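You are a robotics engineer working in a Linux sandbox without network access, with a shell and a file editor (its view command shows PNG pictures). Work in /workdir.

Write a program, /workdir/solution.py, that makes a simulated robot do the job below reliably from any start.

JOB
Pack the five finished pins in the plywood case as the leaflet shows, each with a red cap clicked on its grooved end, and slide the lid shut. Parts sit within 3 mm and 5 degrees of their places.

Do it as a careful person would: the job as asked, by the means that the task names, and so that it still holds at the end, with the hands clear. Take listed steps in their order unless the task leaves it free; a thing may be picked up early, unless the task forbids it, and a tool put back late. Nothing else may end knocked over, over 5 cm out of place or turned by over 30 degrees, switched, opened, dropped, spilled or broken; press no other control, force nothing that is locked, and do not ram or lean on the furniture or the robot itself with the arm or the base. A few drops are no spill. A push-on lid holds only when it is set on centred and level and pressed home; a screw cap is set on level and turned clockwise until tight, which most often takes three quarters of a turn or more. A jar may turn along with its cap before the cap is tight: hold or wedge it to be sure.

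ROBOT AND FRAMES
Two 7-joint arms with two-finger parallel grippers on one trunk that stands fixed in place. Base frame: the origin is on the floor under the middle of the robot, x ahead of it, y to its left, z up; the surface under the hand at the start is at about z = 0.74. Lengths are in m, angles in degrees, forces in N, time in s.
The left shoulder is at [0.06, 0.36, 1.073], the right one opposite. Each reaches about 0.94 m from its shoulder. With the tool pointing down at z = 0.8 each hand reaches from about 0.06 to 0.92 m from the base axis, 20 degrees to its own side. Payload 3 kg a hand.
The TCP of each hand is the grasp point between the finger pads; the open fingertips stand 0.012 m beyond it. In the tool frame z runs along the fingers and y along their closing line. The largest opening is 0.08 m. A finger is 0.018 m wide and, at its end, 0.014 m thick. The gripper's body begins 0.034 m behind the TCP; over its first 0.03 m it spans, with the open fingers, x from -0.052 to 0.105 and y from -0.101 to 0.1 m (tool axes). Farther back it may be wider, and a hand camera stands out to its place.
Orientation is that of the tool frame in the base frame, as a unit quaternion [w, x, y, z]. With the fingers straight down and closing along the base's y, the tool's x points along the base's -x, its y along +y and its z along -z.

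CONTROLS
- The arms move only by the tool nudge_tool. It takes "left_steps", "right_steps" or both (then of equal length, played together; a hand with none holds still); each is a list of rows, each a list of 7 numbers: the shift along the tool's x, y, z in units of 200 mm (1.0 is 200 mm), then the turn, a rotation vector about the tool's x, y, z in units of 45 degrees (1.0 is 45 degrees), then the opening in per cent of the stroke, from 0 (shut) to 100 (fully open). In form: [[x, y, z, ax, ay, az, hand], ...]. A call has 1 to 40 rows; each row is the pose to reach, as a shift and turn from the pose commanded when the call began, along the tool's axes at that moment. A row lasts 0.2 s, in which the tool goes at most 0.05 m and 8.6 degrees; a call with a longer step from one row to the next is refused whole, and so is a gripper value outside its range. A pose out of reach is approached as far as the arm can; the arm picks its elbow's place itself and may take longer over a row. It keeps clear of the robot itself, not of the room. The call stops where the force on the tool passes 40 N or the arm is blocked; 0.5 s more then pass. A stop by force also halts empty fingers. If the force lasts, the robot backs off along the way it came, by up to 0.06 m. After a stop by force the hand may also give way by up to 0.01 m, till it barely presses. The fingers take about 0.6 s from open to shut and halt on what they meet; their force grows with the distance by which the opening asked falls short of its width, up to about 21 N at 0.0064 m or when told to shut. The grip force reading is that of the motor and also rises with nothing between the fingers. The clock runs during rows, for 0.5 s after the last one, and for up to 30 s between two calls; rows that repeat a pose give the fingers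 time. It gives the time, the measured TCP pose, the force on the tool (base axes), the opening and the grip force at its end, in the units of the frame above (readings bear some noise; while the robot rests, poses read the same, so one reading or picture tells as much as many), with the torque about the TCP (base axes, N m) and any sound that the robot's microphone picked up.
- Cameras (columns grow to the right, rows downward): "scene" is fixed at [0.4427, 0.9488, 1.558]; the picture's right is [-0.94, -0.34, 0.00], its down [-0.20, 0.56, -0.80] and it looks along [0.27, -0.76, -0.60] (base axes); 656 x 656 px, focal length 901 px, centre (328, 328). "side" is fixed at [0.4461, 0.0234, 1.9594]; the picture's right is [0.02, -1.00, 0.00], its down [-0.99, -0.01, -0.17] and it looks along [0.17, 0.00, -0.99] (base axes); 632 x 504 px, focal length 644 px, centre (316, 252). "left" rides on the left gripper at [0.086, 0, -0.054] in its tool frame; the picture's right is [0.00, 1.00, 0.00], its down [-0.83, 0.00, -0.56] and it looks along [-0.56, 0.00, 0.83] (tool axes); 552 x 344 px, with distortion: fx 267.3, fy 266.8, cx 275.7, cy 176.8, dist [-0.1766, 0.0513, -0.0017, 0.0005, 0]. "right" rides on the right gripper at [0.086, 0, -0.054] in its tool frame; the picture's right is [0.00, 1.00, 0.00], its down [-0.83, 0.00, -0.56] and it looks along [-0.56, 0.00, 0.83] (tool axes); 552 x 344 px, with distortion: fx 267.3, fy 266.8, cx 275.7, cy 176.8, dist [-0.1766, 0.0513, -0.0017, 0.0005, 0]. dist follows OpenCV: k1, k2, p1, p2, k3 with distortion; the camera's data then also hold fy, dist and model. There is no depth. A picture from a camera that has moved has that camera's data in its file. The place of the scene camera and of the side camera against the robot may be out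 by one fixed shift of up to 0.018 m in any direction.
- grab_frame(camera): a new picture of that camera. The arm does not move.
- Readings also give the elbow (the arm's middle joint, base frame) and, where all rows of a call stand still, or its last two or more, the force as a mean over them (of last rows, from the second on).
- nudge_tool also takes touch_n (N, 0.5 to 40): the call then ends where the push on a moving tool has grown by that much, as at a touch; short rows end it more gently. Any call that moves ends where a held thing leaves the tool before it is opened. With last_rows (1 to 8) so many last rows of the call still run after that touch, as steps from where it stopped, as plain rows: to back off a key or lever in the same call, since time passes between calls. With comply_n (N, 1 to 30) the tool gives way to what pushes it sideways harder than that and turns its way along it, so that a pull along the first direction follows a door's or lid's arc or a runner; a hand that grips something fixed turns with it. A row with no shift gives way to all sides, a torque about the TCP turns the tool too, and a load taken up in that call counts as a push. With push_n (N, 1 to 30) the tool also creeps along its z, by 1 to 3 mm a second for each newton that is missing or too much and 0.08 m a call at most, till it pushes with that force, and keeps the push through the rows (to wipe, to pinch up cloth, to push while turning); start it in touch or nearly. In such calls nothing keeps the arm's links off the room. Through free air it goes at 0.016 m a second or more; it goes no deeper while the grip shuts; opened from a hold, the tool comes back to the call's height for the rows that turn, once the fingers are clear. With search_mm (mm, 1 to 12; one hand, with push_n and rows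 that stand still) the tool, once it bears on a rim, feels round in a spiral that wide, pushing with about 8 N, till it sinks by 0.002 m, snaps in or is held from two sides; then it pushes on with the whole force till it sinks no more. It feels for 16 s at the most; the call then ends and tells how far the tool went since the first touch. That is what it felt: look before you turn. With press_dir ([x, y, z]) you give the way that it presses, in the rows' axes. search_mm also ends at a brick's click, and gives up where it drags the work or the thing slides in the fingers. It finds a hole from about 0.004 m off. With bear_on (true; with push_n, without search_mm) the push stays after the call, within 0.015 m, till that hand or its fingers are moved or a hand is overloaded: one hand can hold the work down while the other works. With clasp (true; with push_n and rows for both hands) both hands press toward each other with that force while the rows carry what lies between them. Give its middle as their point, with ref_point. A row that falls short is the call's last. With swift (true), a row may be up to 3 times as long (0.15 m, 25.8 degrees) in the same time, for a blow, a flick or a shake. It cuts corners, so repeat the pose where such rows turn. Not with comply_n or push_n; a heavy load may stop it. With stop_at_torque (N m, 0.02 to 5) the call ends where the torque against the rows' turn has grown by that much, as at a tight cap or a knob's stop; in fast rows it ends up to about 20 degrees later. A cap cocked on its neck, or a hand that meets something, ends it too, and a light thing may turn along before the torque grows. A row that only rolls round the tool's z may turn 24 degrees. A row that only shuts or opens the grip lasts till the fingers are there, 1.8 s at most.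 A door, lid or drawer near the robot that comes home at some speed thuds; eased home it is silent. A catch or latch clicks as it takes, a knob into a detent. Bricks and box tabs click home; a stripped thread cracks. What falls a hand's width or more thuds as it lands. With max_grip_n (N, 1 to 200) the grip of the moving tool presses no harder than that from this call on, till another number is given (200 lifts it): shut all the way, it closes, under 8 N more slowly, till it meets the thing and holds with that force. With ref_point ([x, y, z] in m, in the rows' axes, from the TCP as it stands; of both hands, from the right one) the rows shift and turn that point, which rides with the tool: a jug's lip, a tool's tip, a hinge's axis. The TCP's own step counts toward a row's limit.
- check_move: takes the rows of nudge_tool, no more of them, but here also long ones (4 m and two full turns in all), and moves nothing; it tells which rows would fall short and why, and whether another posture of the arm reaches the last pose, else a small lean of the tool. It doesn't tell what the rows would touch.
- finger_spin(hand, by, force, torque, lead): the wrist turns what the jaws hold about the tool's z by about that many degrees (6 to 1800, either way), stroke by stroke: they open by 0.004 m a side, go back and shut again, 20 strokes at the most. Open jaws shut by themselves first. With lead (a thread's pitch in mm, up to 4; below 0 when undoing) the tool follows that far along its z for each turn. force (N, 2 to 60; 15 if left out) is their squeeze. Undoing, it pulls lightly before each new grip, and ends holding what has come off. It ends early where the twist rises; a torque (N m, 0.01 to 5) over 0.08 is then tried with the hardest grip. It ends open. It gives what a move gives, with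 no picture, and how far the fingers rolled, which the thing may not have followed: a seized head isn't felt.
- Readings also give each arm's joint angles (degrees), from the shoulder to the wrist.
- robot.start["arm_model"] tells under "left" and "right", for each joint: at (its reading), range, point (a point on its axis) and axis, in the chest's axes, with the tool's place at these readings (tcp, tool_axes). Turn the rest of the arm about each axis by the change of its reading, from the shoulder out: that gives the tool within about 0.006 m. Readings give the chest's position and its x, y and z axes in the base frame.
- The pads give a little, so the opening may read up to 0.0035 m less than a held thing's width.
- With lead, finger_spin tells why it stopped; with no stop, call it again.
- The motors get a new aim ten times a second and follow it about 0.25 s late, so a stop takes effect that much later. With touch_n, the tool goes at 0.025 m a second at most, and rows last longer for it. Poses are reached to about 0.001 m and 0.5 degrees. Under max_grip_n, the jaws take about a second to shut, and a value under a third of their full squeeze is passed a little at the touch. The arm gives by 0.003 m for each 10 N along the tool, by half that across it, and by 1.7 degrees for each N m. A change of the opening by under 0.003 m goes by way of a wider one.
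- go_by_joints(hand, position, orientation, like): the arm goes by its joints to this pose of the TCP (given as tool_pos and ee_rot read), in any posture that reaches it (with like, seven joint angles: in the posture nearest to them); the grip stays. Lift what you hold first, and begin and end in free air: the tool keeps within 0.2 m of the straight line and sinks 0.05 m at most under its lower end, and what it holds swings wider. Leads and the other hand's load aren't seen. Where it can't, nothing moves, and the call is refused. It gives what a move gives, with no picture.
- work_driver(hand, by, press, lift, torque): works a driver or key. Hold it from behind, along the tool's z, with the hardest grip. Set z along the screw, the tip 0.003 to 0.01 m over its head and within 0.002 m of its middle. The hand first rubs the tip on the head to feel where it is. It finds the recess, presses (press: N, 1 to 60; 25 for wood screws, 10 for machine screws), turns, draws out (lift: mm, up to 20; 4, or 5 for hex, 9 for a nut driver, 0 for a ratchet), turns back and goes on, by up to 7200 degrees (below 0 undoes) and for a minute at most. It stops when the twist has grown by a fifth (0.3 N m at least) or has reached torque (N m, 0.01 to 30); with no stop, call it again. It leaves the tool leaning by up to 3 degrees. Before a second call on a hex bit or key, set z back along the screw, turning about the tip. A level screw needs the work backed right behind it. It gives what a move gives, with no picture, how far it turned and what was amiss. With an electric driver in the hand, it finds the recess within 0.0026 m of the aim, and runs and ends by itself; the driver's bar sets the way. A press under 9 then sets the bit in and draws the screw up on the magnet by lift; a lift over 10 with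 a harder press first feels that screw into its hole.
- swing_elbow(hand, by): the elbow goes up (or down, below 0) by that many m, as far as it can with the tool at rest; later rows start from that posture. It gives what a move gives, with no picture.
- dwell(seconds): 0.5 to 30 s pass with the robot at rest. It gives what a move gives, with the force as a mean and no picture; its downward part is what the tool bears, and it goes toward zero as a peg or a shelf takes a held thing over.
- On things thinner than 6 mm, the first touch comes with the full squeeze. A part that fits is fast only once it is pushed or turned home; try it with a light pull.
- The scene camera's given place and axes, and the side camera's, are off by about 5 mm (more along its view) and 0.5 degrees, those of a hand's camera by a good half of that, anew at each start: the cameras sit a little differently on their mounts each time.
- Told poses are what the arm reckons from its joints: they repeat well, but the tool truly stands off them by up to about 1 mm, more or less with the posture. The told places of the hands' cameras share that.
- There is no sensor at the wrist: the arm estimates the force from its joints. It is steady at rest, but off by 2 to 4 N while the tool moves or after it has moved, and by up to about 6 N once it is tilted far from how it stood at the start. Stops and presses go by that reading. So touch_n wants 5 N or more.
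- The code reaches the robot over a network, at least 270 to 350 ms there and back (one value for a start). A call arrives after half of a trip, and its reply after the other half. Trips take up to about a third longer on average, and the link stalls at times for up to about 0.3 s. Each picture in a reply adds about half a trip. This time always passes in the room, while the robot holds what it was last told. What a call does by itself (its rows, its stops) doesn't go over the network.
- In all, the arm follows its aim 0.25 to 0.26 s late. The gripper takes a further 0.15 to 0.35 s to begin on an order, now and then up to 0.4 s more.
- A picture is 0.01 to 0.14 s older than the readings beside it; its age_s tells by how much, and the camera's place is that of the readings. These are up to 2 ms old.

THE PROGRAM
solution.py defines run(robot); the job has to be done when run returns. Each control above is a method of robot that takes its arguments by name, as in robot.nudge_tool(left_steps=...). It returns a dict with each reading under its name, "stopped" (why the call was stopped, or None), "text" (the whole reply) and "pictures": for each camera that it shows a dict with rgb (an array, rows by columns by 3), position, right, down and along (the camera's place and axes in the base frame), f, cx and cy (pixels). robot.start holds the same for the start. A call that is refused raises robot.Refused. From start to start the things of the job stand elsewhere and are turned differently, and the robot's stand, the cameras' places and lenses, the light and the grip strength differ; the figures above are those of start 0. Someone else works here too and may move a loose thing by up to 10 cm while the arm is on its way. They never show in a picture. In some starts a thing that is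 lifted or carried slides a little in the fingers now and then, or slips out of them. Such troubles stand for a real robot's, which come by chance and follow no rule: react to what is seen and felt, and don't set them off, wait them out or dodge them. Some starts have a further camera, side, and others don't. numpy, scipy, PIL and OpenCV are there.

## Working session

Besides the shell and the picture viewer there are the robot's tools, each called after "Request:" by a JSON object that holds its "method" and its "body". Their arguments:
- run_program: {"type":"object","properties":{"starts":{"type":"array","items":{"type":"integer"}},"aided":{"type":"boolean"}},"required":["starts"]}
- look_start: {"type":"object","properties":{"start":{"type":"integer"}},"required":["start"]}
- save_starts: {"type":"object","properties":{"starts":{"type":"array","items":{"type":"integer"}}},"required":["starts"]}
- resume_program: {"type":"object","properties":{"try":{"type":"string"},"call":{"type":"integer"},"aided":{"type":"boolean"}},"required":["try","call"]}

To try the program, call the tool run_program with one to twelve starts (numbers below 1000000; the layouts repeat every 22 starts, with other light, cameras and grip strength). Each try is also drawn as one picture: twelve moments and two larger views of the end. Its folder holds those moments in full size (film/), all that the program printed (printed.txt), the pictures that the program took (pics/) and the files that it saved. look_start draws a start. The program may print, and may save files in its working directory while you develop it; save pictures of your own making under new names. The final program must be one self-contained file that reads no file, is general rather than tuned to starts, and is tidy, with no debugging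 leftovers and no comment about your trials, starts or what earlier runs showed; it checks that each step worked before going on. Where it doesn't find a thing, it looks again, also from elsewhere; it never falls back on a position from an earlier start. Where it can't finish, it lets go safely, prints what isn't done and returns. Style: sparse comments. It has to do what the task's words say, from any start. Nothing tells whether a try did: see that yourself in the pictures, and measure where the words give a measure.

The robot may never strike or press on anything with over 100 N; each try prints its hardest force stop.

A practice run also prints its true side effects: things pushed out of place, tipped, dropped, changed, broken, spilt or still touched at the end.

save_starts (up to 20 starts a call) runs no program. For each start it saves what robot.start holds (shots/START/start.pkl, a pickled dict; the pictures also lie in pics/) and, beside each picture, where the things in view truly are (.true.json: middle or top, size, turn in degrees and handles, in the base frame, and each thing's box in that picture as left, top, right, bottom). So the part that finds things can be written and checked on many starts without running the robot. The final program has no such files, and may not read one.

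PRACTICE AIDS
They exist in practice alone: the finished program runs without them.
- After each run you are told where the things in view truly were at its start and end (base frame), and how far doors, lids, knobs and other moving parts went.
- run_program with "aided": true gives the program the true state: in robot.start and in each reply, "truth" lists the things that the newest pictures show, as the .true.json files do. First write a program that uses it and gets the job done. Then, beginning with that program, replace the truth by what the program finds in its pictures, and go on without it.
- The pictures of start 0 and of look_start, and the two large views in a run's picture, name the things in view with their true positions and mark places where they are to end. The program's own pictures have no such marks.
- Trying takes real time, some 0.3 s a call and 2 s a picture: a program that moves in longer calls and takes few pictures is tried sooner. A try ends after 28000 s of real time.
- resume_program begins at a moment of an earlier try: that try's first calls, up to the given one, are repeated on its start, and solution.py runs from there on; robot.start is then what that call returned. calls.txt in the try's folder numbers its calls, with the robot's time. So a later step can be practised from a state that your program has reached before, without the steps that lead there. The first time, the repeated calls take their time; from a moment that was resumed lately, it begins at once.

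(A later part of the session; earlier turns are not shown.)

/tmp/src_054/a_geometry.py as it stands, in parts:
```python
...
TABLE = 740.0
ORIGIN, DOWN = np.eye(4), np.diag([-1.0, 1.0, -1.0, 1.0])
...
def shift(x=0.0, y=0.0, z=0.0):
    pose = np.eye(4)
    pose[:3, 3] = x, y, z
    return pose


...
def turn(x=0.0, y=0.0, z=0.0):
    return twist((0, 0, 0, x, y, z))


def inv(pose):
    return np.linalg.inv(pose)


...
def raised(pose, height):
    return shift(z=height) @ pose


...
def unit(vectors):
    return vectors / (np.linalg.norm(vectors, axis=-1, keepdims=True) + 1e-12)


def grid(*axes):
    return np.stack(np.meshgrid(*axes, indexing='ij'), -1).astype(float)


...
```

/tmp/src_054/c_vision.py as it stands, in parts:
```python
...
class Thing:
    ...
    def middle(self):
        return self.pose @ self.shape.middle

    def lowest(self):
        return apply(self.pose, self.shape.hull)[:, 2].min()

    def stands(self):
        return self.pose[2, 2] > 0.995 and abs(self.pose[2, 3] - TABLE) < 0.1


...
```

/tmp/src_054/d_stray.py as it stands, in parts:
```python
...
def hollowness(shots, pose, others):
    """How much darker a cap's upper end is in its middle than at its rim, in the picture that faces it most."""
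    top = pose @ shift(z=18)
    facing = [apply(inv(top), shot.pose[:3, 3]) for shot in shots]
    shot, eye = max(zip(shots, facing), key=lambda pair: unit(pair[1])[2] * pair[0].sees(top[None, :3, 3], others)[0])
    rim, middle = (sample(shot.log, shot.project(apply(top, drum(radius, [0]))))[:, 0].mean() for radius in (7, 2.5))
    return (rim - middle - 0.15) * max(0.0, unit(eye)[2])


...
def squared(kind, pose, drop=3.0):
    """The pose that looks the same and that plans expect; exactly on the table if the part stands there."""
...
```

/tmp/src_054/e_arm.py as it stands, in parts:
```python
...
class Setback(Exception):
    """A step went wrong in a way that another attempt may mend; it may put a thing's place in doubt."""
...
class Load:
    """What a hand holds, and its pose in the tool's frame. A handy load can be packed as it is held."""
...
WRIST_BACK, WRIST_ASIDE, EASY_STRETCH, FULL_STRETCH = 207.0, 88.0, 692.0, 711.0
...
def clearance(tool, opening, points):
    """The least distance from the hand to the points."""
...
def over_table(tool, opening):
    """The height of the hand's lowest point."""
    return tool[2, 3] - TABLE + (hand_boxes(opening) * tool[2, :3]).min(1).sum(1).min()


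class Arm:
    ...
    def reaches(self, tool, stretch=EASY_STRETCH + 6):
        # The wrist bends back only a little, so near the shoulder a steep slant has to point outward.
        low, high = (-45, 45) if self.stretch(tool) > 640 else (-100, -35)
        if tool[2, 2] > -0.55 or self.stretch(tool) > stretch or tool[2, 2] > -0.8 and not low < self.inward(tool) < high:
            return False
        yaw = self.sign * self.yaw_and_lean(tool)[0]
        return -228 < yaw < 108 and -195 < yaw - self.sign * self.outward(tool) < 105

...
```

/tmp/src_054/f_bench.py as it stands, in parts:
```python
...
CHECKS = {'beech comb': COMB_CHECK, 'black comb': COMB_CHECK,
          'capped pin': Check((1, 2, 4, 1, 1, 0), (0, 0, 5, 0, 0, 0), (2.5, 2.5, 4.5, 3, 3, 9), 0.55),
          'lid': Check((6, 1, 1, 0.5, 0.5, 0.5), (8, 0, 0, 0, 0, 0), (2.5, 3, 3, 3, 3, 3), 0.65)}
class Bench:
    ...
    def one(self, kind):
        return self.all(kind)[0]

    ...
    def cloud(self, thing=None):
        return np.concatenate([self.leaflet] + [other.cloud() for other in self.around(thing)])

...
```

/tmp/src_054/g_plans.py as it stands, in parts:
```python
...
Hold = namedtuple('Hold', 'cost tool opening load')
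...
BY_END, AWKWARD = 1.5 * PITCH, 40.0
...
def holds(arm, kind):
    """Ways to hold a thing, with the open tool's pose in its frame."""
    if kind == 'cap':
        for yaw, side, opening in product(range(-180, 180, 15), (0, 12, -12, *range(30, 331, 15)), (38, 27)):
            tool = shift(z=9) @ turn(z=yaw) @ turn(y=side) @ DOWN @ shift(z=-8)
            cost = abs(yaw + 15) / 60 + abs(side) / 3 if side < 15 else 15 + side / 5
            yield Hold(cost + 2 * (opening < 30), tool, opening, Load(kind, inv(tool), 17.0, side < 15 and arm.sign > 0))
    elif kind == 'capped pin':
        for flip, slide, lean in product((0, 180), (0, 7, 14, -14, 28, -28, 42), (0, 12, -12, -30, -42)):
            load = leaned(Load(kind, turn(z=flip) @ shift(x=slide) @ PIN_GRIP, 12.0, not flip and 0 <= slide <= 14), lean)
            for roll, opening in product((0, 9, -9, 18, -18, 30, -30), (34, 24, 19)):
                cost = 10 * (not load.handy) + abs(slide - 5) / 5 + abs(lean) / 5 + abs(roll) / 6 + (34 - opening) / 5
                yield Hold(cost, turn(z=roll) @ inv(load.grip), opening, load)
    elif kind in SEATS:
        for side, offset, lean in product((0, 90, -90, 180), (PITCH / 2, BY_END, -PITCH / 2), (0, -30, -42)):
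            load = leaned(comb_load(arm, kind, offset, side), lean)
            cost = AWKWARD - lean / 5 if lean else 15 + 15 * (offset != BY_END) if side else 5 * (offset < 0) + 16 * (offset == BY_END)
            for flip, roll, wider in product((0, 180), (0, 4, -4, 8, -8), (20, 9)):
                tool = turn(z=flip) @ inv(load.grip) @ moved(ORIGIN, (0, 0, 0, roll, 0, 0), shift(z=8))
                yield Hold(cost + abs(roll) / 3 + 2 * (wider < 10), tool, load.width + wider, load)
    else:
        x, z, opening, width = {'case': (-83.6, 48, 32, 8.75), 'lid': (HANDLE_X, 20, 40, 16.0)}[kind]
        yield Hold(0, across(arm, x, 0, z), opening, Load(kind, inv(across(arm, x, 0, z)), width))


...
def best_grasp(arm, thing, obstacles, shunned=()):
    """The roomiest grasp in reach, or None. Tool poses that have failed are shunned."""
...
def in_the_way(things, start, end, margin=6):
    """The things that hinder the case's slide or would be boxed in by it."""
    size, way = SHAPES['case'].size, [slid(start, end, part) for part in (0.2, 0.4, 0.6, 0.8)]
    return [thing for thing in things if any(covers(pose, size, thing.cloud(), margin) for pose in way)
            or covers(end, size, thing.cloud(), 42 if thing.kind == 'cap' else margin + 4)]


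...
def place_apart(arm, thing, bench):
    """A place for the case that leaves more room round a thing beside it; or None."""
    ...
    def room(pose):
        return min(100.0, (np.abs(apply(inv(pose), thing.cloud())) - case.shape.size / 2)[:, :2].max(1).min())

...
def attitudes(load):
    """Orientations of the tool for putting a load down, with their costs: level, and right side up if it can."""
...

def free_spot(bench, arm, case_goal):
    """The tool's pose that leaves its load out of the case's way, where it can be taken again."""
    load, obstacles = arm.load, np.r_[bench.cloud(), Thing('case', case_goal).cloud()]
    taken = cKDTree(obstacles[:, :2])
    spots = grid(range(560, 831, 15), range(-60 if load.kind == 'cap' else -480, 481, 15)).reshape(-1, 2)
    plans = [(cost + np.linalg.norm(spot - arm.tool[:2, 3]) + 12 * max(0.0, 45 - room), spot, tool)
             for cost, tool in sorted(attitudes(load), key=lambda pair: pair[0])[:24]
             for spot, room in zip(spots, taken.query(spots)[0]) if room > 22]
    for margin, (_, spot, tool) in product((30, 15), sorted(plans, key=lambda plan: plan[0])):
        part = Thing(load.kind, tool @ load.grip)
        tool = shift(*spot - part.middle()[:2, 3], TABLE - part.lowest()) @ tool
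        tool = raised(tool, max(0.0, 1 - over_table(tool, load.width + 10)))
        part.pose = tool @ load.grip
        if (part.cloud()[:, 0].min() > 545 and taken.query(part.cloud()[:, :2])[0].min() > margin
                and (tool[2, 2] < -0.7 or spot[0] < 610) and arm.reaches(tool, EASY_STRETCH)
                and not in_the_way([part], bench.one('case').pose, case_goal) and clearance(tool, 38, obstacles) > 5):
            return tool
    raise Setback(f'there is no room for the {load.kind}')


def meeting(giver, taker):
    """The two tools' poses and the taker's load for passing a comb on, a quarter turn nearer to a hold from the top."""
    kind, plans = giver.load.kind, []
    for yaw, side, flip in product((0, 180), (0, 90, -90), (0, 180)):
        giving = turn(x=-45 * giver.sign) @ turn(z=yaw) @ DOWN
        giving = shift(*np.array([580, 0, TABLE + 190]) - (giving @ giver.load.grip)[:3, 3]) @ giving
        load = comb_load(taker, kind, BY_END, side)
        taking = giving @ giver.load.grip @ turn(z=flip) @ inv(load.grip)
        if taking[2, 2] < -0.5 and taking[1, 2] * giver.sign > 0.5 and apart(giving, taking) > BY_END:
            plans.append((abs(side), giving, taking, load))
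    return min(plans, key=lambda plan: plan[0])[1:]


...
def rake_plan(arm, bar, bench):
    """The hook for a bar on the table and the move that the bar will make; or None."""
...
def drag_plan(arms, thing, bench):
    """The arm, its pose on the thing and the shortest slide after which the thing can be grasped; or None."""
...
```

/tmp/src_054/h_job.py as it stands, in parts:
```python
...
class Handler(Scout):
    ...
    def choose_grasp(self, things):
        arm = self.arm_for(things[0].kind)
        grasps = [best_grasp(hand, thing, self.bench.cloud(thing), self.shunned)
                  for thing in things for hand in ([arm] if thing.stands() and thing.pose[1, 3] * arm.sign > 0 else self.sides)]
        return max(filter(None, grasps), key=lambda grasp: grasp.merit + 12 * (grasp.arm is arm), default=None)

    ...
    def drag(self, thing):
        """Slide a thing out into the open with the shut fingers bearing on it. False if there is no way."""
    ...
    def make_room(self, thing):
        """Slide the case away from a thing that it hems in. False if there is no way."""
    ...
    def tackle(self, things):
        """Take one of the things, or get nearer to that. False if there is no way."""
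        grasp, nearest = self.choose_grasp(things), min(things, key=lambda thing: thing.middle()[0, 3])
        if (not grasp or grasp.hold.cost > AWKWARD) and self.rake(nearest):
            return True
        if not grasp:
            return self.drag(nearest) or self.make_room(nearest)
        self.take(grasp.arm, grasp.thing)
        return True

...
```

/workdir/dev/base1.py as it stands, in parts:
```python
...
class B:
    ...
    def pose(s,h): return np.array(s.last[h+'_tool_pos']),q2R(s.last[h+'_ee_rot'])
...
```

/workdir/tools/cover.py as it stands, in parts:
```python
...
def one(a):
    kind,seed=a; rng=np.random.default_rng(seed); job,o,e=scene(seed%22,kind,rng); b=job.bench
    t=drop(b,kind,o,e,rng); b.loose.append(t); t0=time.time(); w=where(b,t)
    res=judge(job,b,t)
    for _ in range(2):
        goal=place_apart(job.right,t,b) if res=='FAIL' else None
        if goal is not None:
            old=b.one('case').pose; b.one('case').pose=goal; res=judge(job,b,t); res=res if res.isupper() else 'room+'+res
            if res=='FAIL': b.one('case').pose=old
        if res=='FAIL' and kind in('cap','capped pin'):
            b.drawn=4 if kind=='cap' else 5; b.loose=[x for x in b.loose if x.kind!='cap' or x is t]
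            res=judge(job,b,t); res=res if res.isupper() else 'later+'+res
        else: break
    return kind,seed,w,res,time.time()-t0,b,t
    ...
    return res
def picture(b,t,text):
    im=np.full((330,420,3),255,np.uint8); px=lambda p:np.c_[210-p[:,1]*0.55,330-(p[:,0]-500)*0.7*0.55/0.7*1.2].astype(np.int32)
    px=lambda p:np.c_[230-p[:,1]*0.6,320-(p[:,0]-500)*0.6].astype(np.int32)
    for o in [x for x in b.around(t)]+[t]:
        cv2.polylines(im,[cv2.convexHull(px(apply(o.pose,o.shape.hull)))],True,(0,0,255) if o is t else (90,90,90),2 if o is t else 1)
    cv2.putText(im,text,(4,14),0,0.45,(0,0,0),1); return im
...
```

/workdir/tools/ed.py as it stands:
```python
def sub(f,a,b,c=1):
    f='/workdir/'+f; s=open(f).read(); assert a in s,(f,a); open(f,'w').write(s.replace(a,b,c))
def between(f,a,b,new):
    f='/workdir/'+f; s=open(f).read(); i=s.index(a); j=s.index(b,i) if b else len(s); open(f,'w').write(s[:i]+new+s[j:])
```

```bash
cd /workdir && ./py - <<'EOF'
from ed import *
sub('src/d_stray.py','''in the picture that faces it most."""''','''in the near picture that faces it most."""''')
sub('src/d_stray.py','''    return (rim - middle - 0.15) * max(0.0, unit(eye)[2])''','''    return (rim - middle - 0.15) * max(0.0, unit(eye)[2]) * (np.linalg.norm(eye) < 265)''')
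sub('src/f_bench.py','(2.5, 2.5, 4.5, 3, 3, 9), 0.55)','(2.5, 4.5, 4.5, 3, 3, 9), 0.55)')
between('src/g_plans.py',"""        for yaw, side, opening in product(range(-180, 180, 15)""","""    elif kind == 'capped pin':
        for flip""","""        for yaw, side, opening in product((*range(-180, 180, 15), -172, -8, 8, 172), (0, 12, -12, *range(30, 331, 15)), (38, 27)):
            tool = shift(z=9) @ turn(z=yaw) @ turn(y=side) @ DOWN @ shift(z=-8)
            cost = abs(yaw + 15) / 60 + abs(side) / 3 if side < 15 else 15 + side / 5
            yield Hold(cost + 2 * (opening < 30), tool, opening, Load(kind, inv(tool), 17.0, side < 15 and arm.sign > 0))
        for lean, way, slide in product(range(-30, 31, 15), (90, -90), (0, 4, -4)):
            by_ends = shift(z=9) @ turn(z=lean) @ turn(y=90) @ DOWN @ turn(z=way) @ shift(slide, 0, -8)
            yield Hold(60 + abs(lean) / 5 + abs(slide), by_ends, 28, Load(kind, inv(by_ends), 18.0, False))
""")
sub('src/g_plans.py','return min(100.0, (np.abs','return min(135.0, (np.abs')
between('src/g_plans.py','def free_spot','def meeting','''def free_spot(bench, arm, case_goal):
    """The tool's pose that leaves its load out of the case's way, if possible where it can be taken in a better hold."""
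    load, obstacles = arm.load, np.r_[bench.cloud(), Thing('case', case_goal).cloud()]
    taken, tall = cKDTree(obstacles[:, :2]), cKDTree(obstacles[obstacles[:, 2] > TABLE + 45, :2])

    def promising(part):
        if part.kind == 'cap':
            return load.handy or tall.query(part.middle()[:2, 3])[0] > 115
        grasp = best_grasp(arm, Thing(part.kind, squared(part.kind, part.pose, 12)), obstacles)
        return grasp and (grasp.hold.load.handy or grasp.hold.load.pass_on)

    spots = grid(range(560, 831, 15), range(-60 if load.kind == 'cap' else -480, 481, 15)).reshape(-1, 2)
    plans = [(cost + np.linalg.norm(spot - arm.tool[:2, 3]) + 12 * max(0.0, 45 - room), spot, tool)
             for cost, tool in sorted(attitudes(load), key=lambda pair: pair[0])[:24]
             for spot, room in zip(spots, taken.query(spots)[0]) if room > 22]
    for (margin, choosy), (_, spot, tool) in product(((30, True), (15, True), (15, False)), sorted(plans, key=lambda plan: plan[0])):
        part = Thing(load.kind, tool @ load.grip)
        tool = shift(*spot - part.middle()[:2, 3], TABLE - part.lowest()) @ tool
        tool = raised(tool, max(0.0, 1 - over_table(tool, load.width + 10)))
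        part.pose = tool @ load.grip
        if (part.cloud()[:, 0].min() > 545 and taken.query(part.cloud()[:, :2])[0].min() > margin
                and (tool[2, 2] < -0.7 or spot[0] < 610) and arm.reaches(tool, EASY_STRETCH)
                and not in_the_way([part], bench.one('case').pose, case_goal) and clearance(tool, 38, obstacles) > 5
                and (not choosy or promising(part))):
            return tool
    raise Setback(f'there is no room for the {load.kind}')


''')
sub('src/h_job.py','return self.drag(nearest) or self.make_room(nearest)','return self.make_room(nearest) or self.drag(nearest)')
between('tools/cover.py','''    res=judge(job,b,t)
    for _ in range(2):''','''def picture''','''    b.leaflet=pickle.load(open('/tmp/leaf_%d.pkl'%(seed%22),'rb'))
    res=judge(job,b,t)
    if res=='FAIL' and kind in('cap','capped pin'):
        b.drawn=4 if kind=='cap' else 5; b.loose=[x for x in b.loose if x.kind!='cap' or x is t]
        res=judge(job,b,t); res=res if res.isupper() else 'later+'+res
    return kind,seed,w,res,time.time()-t0,b,t
def judge(job,b,t,depth=0):
    g=job.choose_grasp([t])
    if g and not (g.hold.cost>AWKWARD and rake_plan(job.left if t.middle()[1,3]>0 else job.right,t,b)):
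        res='handy' if g.hold.load.handy else 'pass' if g.hold.load.pass_on else 'regrasp'
        if res=='regrasp':
            if g.hold.load.width==18: res='ends'
            b.loose.remove(t); g.arm.load=g.hold.load; g.arm.tool=t.pose@g.hold.tool
            try:
                tool=free_spot(b,g.arm,b.one('case').pose); p=Thing(t.kind,squared(t.kind,tool@g.arm.load.grip,12))
                if t.kind!='cap':
                    b.loose.append(p); g2=job.choose_grasp([p])
                    if not(g2 and (g2.hold.load.handy or g2.hold.load.pass_on)): res='LOOP'
                elif not p.stands(): res+='2'
            except Setback: res='NOSPOT'
    else:
        arm=job.left if t.middle()[1,3]>0 else job.right
        if rake_plan(arm,t,b): return 'rake'
        goal=place_apart(job.right,t,b) if depth<3 else None
        if goal is not None:
            b.one('case').pose=goal; res=judge(job,b,t,depth+1); return res if res.isupper() else 'room+'+res
        res='drag' if drag_plan(list(job.sides),t,b) else 'FAIL'
    return res
''')
EOF
nproc; time ./py tools/cover.py 132 cap
```

```text
2
cap {'regrasp': 30, 'handy': 27, 'ends2': 13, 'FAIL': 4, 'regrasp2': 31, 'room+regrasp': 2, 'later+drag': 1, 'later+regrasp': 6, 'room+drag': 2, 'later+handy': 3, 'later+ends2': 3, 'room+ends2': 2, 'room+regrasp2': 1, 'drag': 4, 'later+regrasp2': 1, 'room+handy': 2} bad: {'block': 3, 'table': 1} max 43s
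real	1m30.267s
user	2m54.952s
sys	0m0.320s
```

View /workdir/view/a.png

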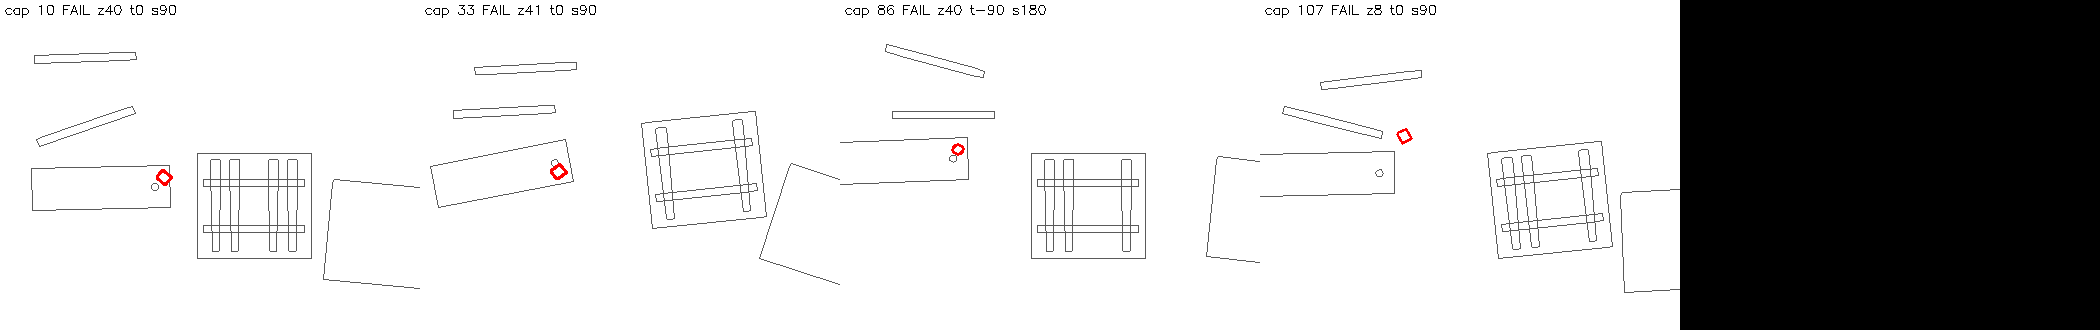

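```bash
cd /workdir && wc -l src/* && ls runs | tail -15
```

```text
  133 src/a_geometry.py
  139 src/b_shapes.py
  239 src/c_vision.py
   96 src/d_search.py
  176 src/d_stray.py
  228 src/e_arm.py
  118 src/f_bench.py
  291 src/g_plans.py
  366 src/h_job.py
  209 src/i_job.py
 1995 total
051_start266
052_start257
053_start262
054_start280
054_start281
054_start282
054_start283
054_start284
054_start285
054_start286
054_start287
054_start288
054_start289
054_start290
054_start291
```

```bash
cd /workdir && cat src/i_job.py
```

```text
# ---------------------------------------------------------------- the leaflet's steps

COMB_TILT = 7.8


class Job(Handler):
    def check_packed(self, arm, part):
        shot, bench = arm.look(), self.bench
        if part not in bench.packed:
            bench.packed.append(part)
        with suppress(Setback):
            bench.confirm(arm, bench.one('case'), 6, shot)
        if not self.review([shot], [part]):
            raise Setback(f'not all is in its place after the {part.kind} was let go', bench.one('case'))

    def lower_comb(self, arm, case, part):
        """Lower a comb into its slot; returns how far the place where it is held stays over its seat."""
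        (slot, _, seat), beech = part.pose[:3, 3], part.kind == 'beech comb'
        # One end goes in first and keeps nudging its wall, so that the other clears rim and ledge.
        # The nudge turns the case a little, which takes the other end of the slot aside.
        lead, drift = (0.55 * arm.sign * np.sign(slot), 0.0) if beech else (0.0, 0.5 if slot > 0 else -1.8)

        def by_end(nudge, height, tilt=COMB_TILT, aside=0.0):
            reach = INNER_Y + nudge - 16 * np.sin(np.radians(tilt))
            end = shift(slot + aside, arm.sign * reach, height) @ turn(z=lead) @ turn(x=-arm.sign * tilt)
            return arm.holding(case.pose @ end @ shift(y=-arm.sign * 84.5))

        def proud():
            return apply(arm.tool, (0, 0, 6))[2] - apply(inv(arm.load.grip), (0, 0, 6))[2] - TABLE - seat

        # A beech comb is turned level on the way; a black one levels itself, turning between the pads.
        arm.move(by_end(-2.5, RIM + 6), step=15)
        if beech:
            levelling = [by_end(2 + t, 42 - t, COMB_TILT * (1 - t)) for t in np.linspace(0, 1, 4)]
            way = [by_end(-2.5, 42), by_end(-1.5, 42), *levelling, by_end(2.4, 40, 0), by_end(2.4, seat - 3, 0)]
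        else:
            arm.move(by_end(-2.5, RIM - 4), step=4, touch=16)
            sunk = seat - 2.5 - (84.5 + arm.load.grip[0, 3]) * np.sin(np.radians(COMB_TILT))
            way = [by_end(-2, 47), by_end(2, 43.5), by_end(4.5, 30, aside=drift), by_end(5.5, sunk, aside=drift)]
        arm.move(*way, step=3, touch=16)
        for aside, nudge in ((-2.5, 0.5), (2.5, 1.5), (0, 2)):
            if 4 < proud() < 19:
                down = case.pose @ shift(aside, arm.sign * nudge) @ inv(case.pose) @ way[-1]
                arm.move(raised(down, arm.tool[2, 3] - down[2, 3] + 2))
                arm.move(down, step=3, touch=16)
        return proud()

    def pack_comb(self, part):
        case, arm, slot = self.bring_case(), self.fetch(part.kind), part.pose[0, 3]
        self.hover(arm, case, lambda: arm.holding(case.pose @ shift(slot, 0, RIM + 25)))
        # A comb that bears on the tops of the ribs slips in between them once it is free.
        if self.lower_comb(arm, case, part) > 16:
            raise Setback(f'the {part.kind} does not go down in its slot')
        arm.let_go(8, 60)
        arm.move(raised(arm.tool, 40), case.pose @ shift(slot - 20, 0, 135) @ DOWN)
        self.check_packed(arm, part)

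    def cap_pin(self):
        arm, bench = self.fetch('cap'), self.bench
        block = bench.one('block')

        def over(pin, height):
            facing = turn(z=heading(block.pose) - 15 - arm.yaw_and_lean(arm.holding(ORIGIN))[0])
            return arm.holding(at(apply(pin, (0, 0, PIN_LENGTH + height)), facing))

        shot = self.hover(arm, block, lambda: over(bench.hole(bench.drawn), 24))
        pin = fit([shot], 'pin', bench.hole(bench.drawn), (1, 1, 0, 1.5, 1.5, 0), (0, 0, 0, 2, 2, 0), others=[block, arm.held()])
        if pin.score < 0.55:
            raise Setback('the next pin is not plain to see', block)
        arm.move(over(pin.pose, 5), step=10)
        arm.settle(over(pin.pose, 5))
        arm.move(over(pin.pose, -18), step=5, touch=12)
        if 'snap' not in arm.heard:
            raise Setback('the cap did not click')
        bench.capped = True
        arm.let_go(10)

    def side_pose(self, pin):
        obstacles = np.concatenate([t.cloud() for t in self.bench.around() if apart(t.pose, pin) > 3 or t.kind == 'block'])
        tools = [at(pin[:3, 3], turn(z=azimuth + 180)) @ inv(PIN_GRIP) for azimuth in (-50, -60, -40, -70, -30)]
        return max(tools, key=lambda tool: min(4, *[clearance(tool @ shift(z=-back), 36, obstacles) for back in (0, 45)]))

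    def draw_pin(self):
        """Take the capped pin out of the block from the side and turn it level."""
        arm, bench = self.left, self.bench
        block, hole = bench.one('block'), bench.hole(bench.drawn)
        ready = self.side_pose(hole) @ shift(z=-45)
        self.park(self.right)
        arm.jaws = 36.0
        arm.rise(SWING_LEVEL)
        arm.swing(raised(ready, SWING_LEVEL - ready[2, 3]), SIDE_POSTURE)
        arm.move(ready)
        pin = fit([arm.look()], 'capped pin', hole, (3, 3, 0.5, 1.5, 1.5, 0), (3, 3, 0, 0, 0, 0), others=[block])
        if pin.score < 0.6:
            raise Setback('the capped pin is not where it was', block)
        tool = shift(*apply(pin.pose, (0, 0, 82)) - apply(hole, (0, 0, 82))) @ ready @ shift(z=45)
        arm.move(tool @ shift(z=-25))
        if not arm.move(tool, step=5, touch=10):
            raise Setback('the fingers met something by the pin', block)
        arm.close_on(Load('capped pin', PIN_GRIP, 12.0))
        bench.drawn, bench.capped = bench.drawn + 1, False
        arm.move(raised(arm.tool, 35), step=10)
        self.upright(arm)
        return arm

    def pack_pin(self, part):
        bench, case = self.bench, self.bench.one('case')
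        # A pin that has fallen out of the fingers' reach waits until the block is empty, unless it is in the case.
        loose = [pin for pin in bench.all(part.kind)
                 if not bench.pins() or covers(case.pose, case.shape.size, pin.cloud(), 0) or self.choose_grasp([pin])]
        if not loose and not bench.capped:
            self.cap_pin()
        case = self.bring_case()
        arm, release = self.fetch(part.kind) if loose else self.draw_pin(), pin_release(part.pose[1, 3])
        self.hover(arm, case, lambda: arm.holding(case.pose @ raised(release, 65)))
        tool = arm.holding(case.pose @ release)
        arm.move(raised(tool, 38), step=15)
        arm.settle(raised(tool, 38), 0.5)
        if not arm.move(tool, step=5, touch=8) and arm.tool[2, 3] > tool[2, 3] + 2.5:
            raise Setback('the hand met something on the way into the case')
        arm.let_go(3.7, 65)
        self.check_packed(arm, part)

    def shut_lid(self, part):
        case, arm = self.bring_case(), self.fetch(part.kind)

        def by_nose(x, height, dip=0.0):
            return arm.holding(case.pose @ shift(x, 0, LEDGE + height) @ turn(y=dip) @ shift(x=-83.5))

        self.hover(arm, case, lambda: by_nose(150, 60))
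        arm.move(by_nose(-83, 40), by_nose(-83, 10, 2))
        self.check_load(arm, arm.look())
        arm.move(by_nose(-83, -1, 2), step=4)
        arm.move(by_nose(-68, -0.5, 2), by_nose(-35, 0, 1.4), step=5, touch=20)
        # Pushed with the fingers loose, the lid cannot bind in its grooves. Once it is shut, the case gives way.
        arm.jaws = arm.load.width + 5
        arm.move(by_nose(-35, -1, 0.5))
        arm.move(by_nose(INNER_X + 8, 0), step=5, touch=20)
        case.pose = case.pose @ shift(x=5)
        self.leave_lid(arm, case)

    def leave_lid(self, arm, case):
        arm.let_go(14, 50)
        arm.move(arm.within_reach(case.pose @ across(arm, -10, -70, 230)))
        self.check_packed(arm, LID)

    def push_home(self):
        """Push the case back toward where it stood, by the handle of its shut lid."""
        arm, case = self.right, self.bench.one('case')
        hold, others = next(holds(arm, 'lid')), [thing for thing in self.bench.loose if thing is not case]
        handle, home, self.home = LID.pose @ hold.tool, self.home, None
        for place in (slid(case.pose, home, share) for share in np.linspace(1, 0.1, 19)):
            if arm.stretch(place @ handle) < EASY_STRETCH and not in_the_way(others, case.pose, place, 2):
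                break
        else:
            return
        if (inv(case.pose) @ place)[0, 3] < 5:
            return
        arm.jaws = hold.opening
        self.go(arm, raised(case.pose @ handle, 28))
        if not arm.move(case.pose @ handle, step=5, touch=10):
            raise Setback("the fingers met something by the lid's handle")
        arm.set_jaws(0)
        arm.move(place @ handle, step=8)
        case.pose = place
        self.leave_lid(arm, case)

    def pack_next(self):
        part = self.bench.todo()[0]
        {'capped pin': self.pack_pin, 'lid': self.shut_lid}.get(part.kind, self.pack_comb)(part)

    def work(self):
        """Pack part after part; after a setback draw back, empty the hands and see where things are."""
        setbacks, doubted, unsettled = Counter(), [], False
        while self.bench.todo() or self.home is not None:
            try:
                if unsettled:
                    self.draw_back()
                    while doubted:
                        self.doubt(doubted.pop())
                    self.empty_hands()
                self.account()
                unsettled = False
                if self.bench.todo():
                    self.pack_next()
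                elif self.home is not None:
                    self.push_home()
            except Setback as setback:
                print(f'Setback: {setback}.')
                unsettled = True
                doubted += filter(None, [setback.doubted])
                setbacks[len(self.bench.packed)] += 1
                if max(setbacks.values()) > 8 or sum(setbacks.values()) > 24:
                    raise Impasse('there were too many setbacks') from None

    def finish(self):
        for step in (self.draw_back, self.empty_hands, self.draw_back):
            with suppress(Setback):
                step()


def run(robot):
    job = Job(robot)
    try:
        job.work()
    except Impasse as reason:
        left = ', '.join(f'{count} x {kind}' for kind, count in Counter(part.kind for part in job.bench.todo()).items())
        print(f'Not done, as {reason}.', f'Still to go in: {left}.' if left else 'The case is shut, but not back in its place.')
    job.finish()
```

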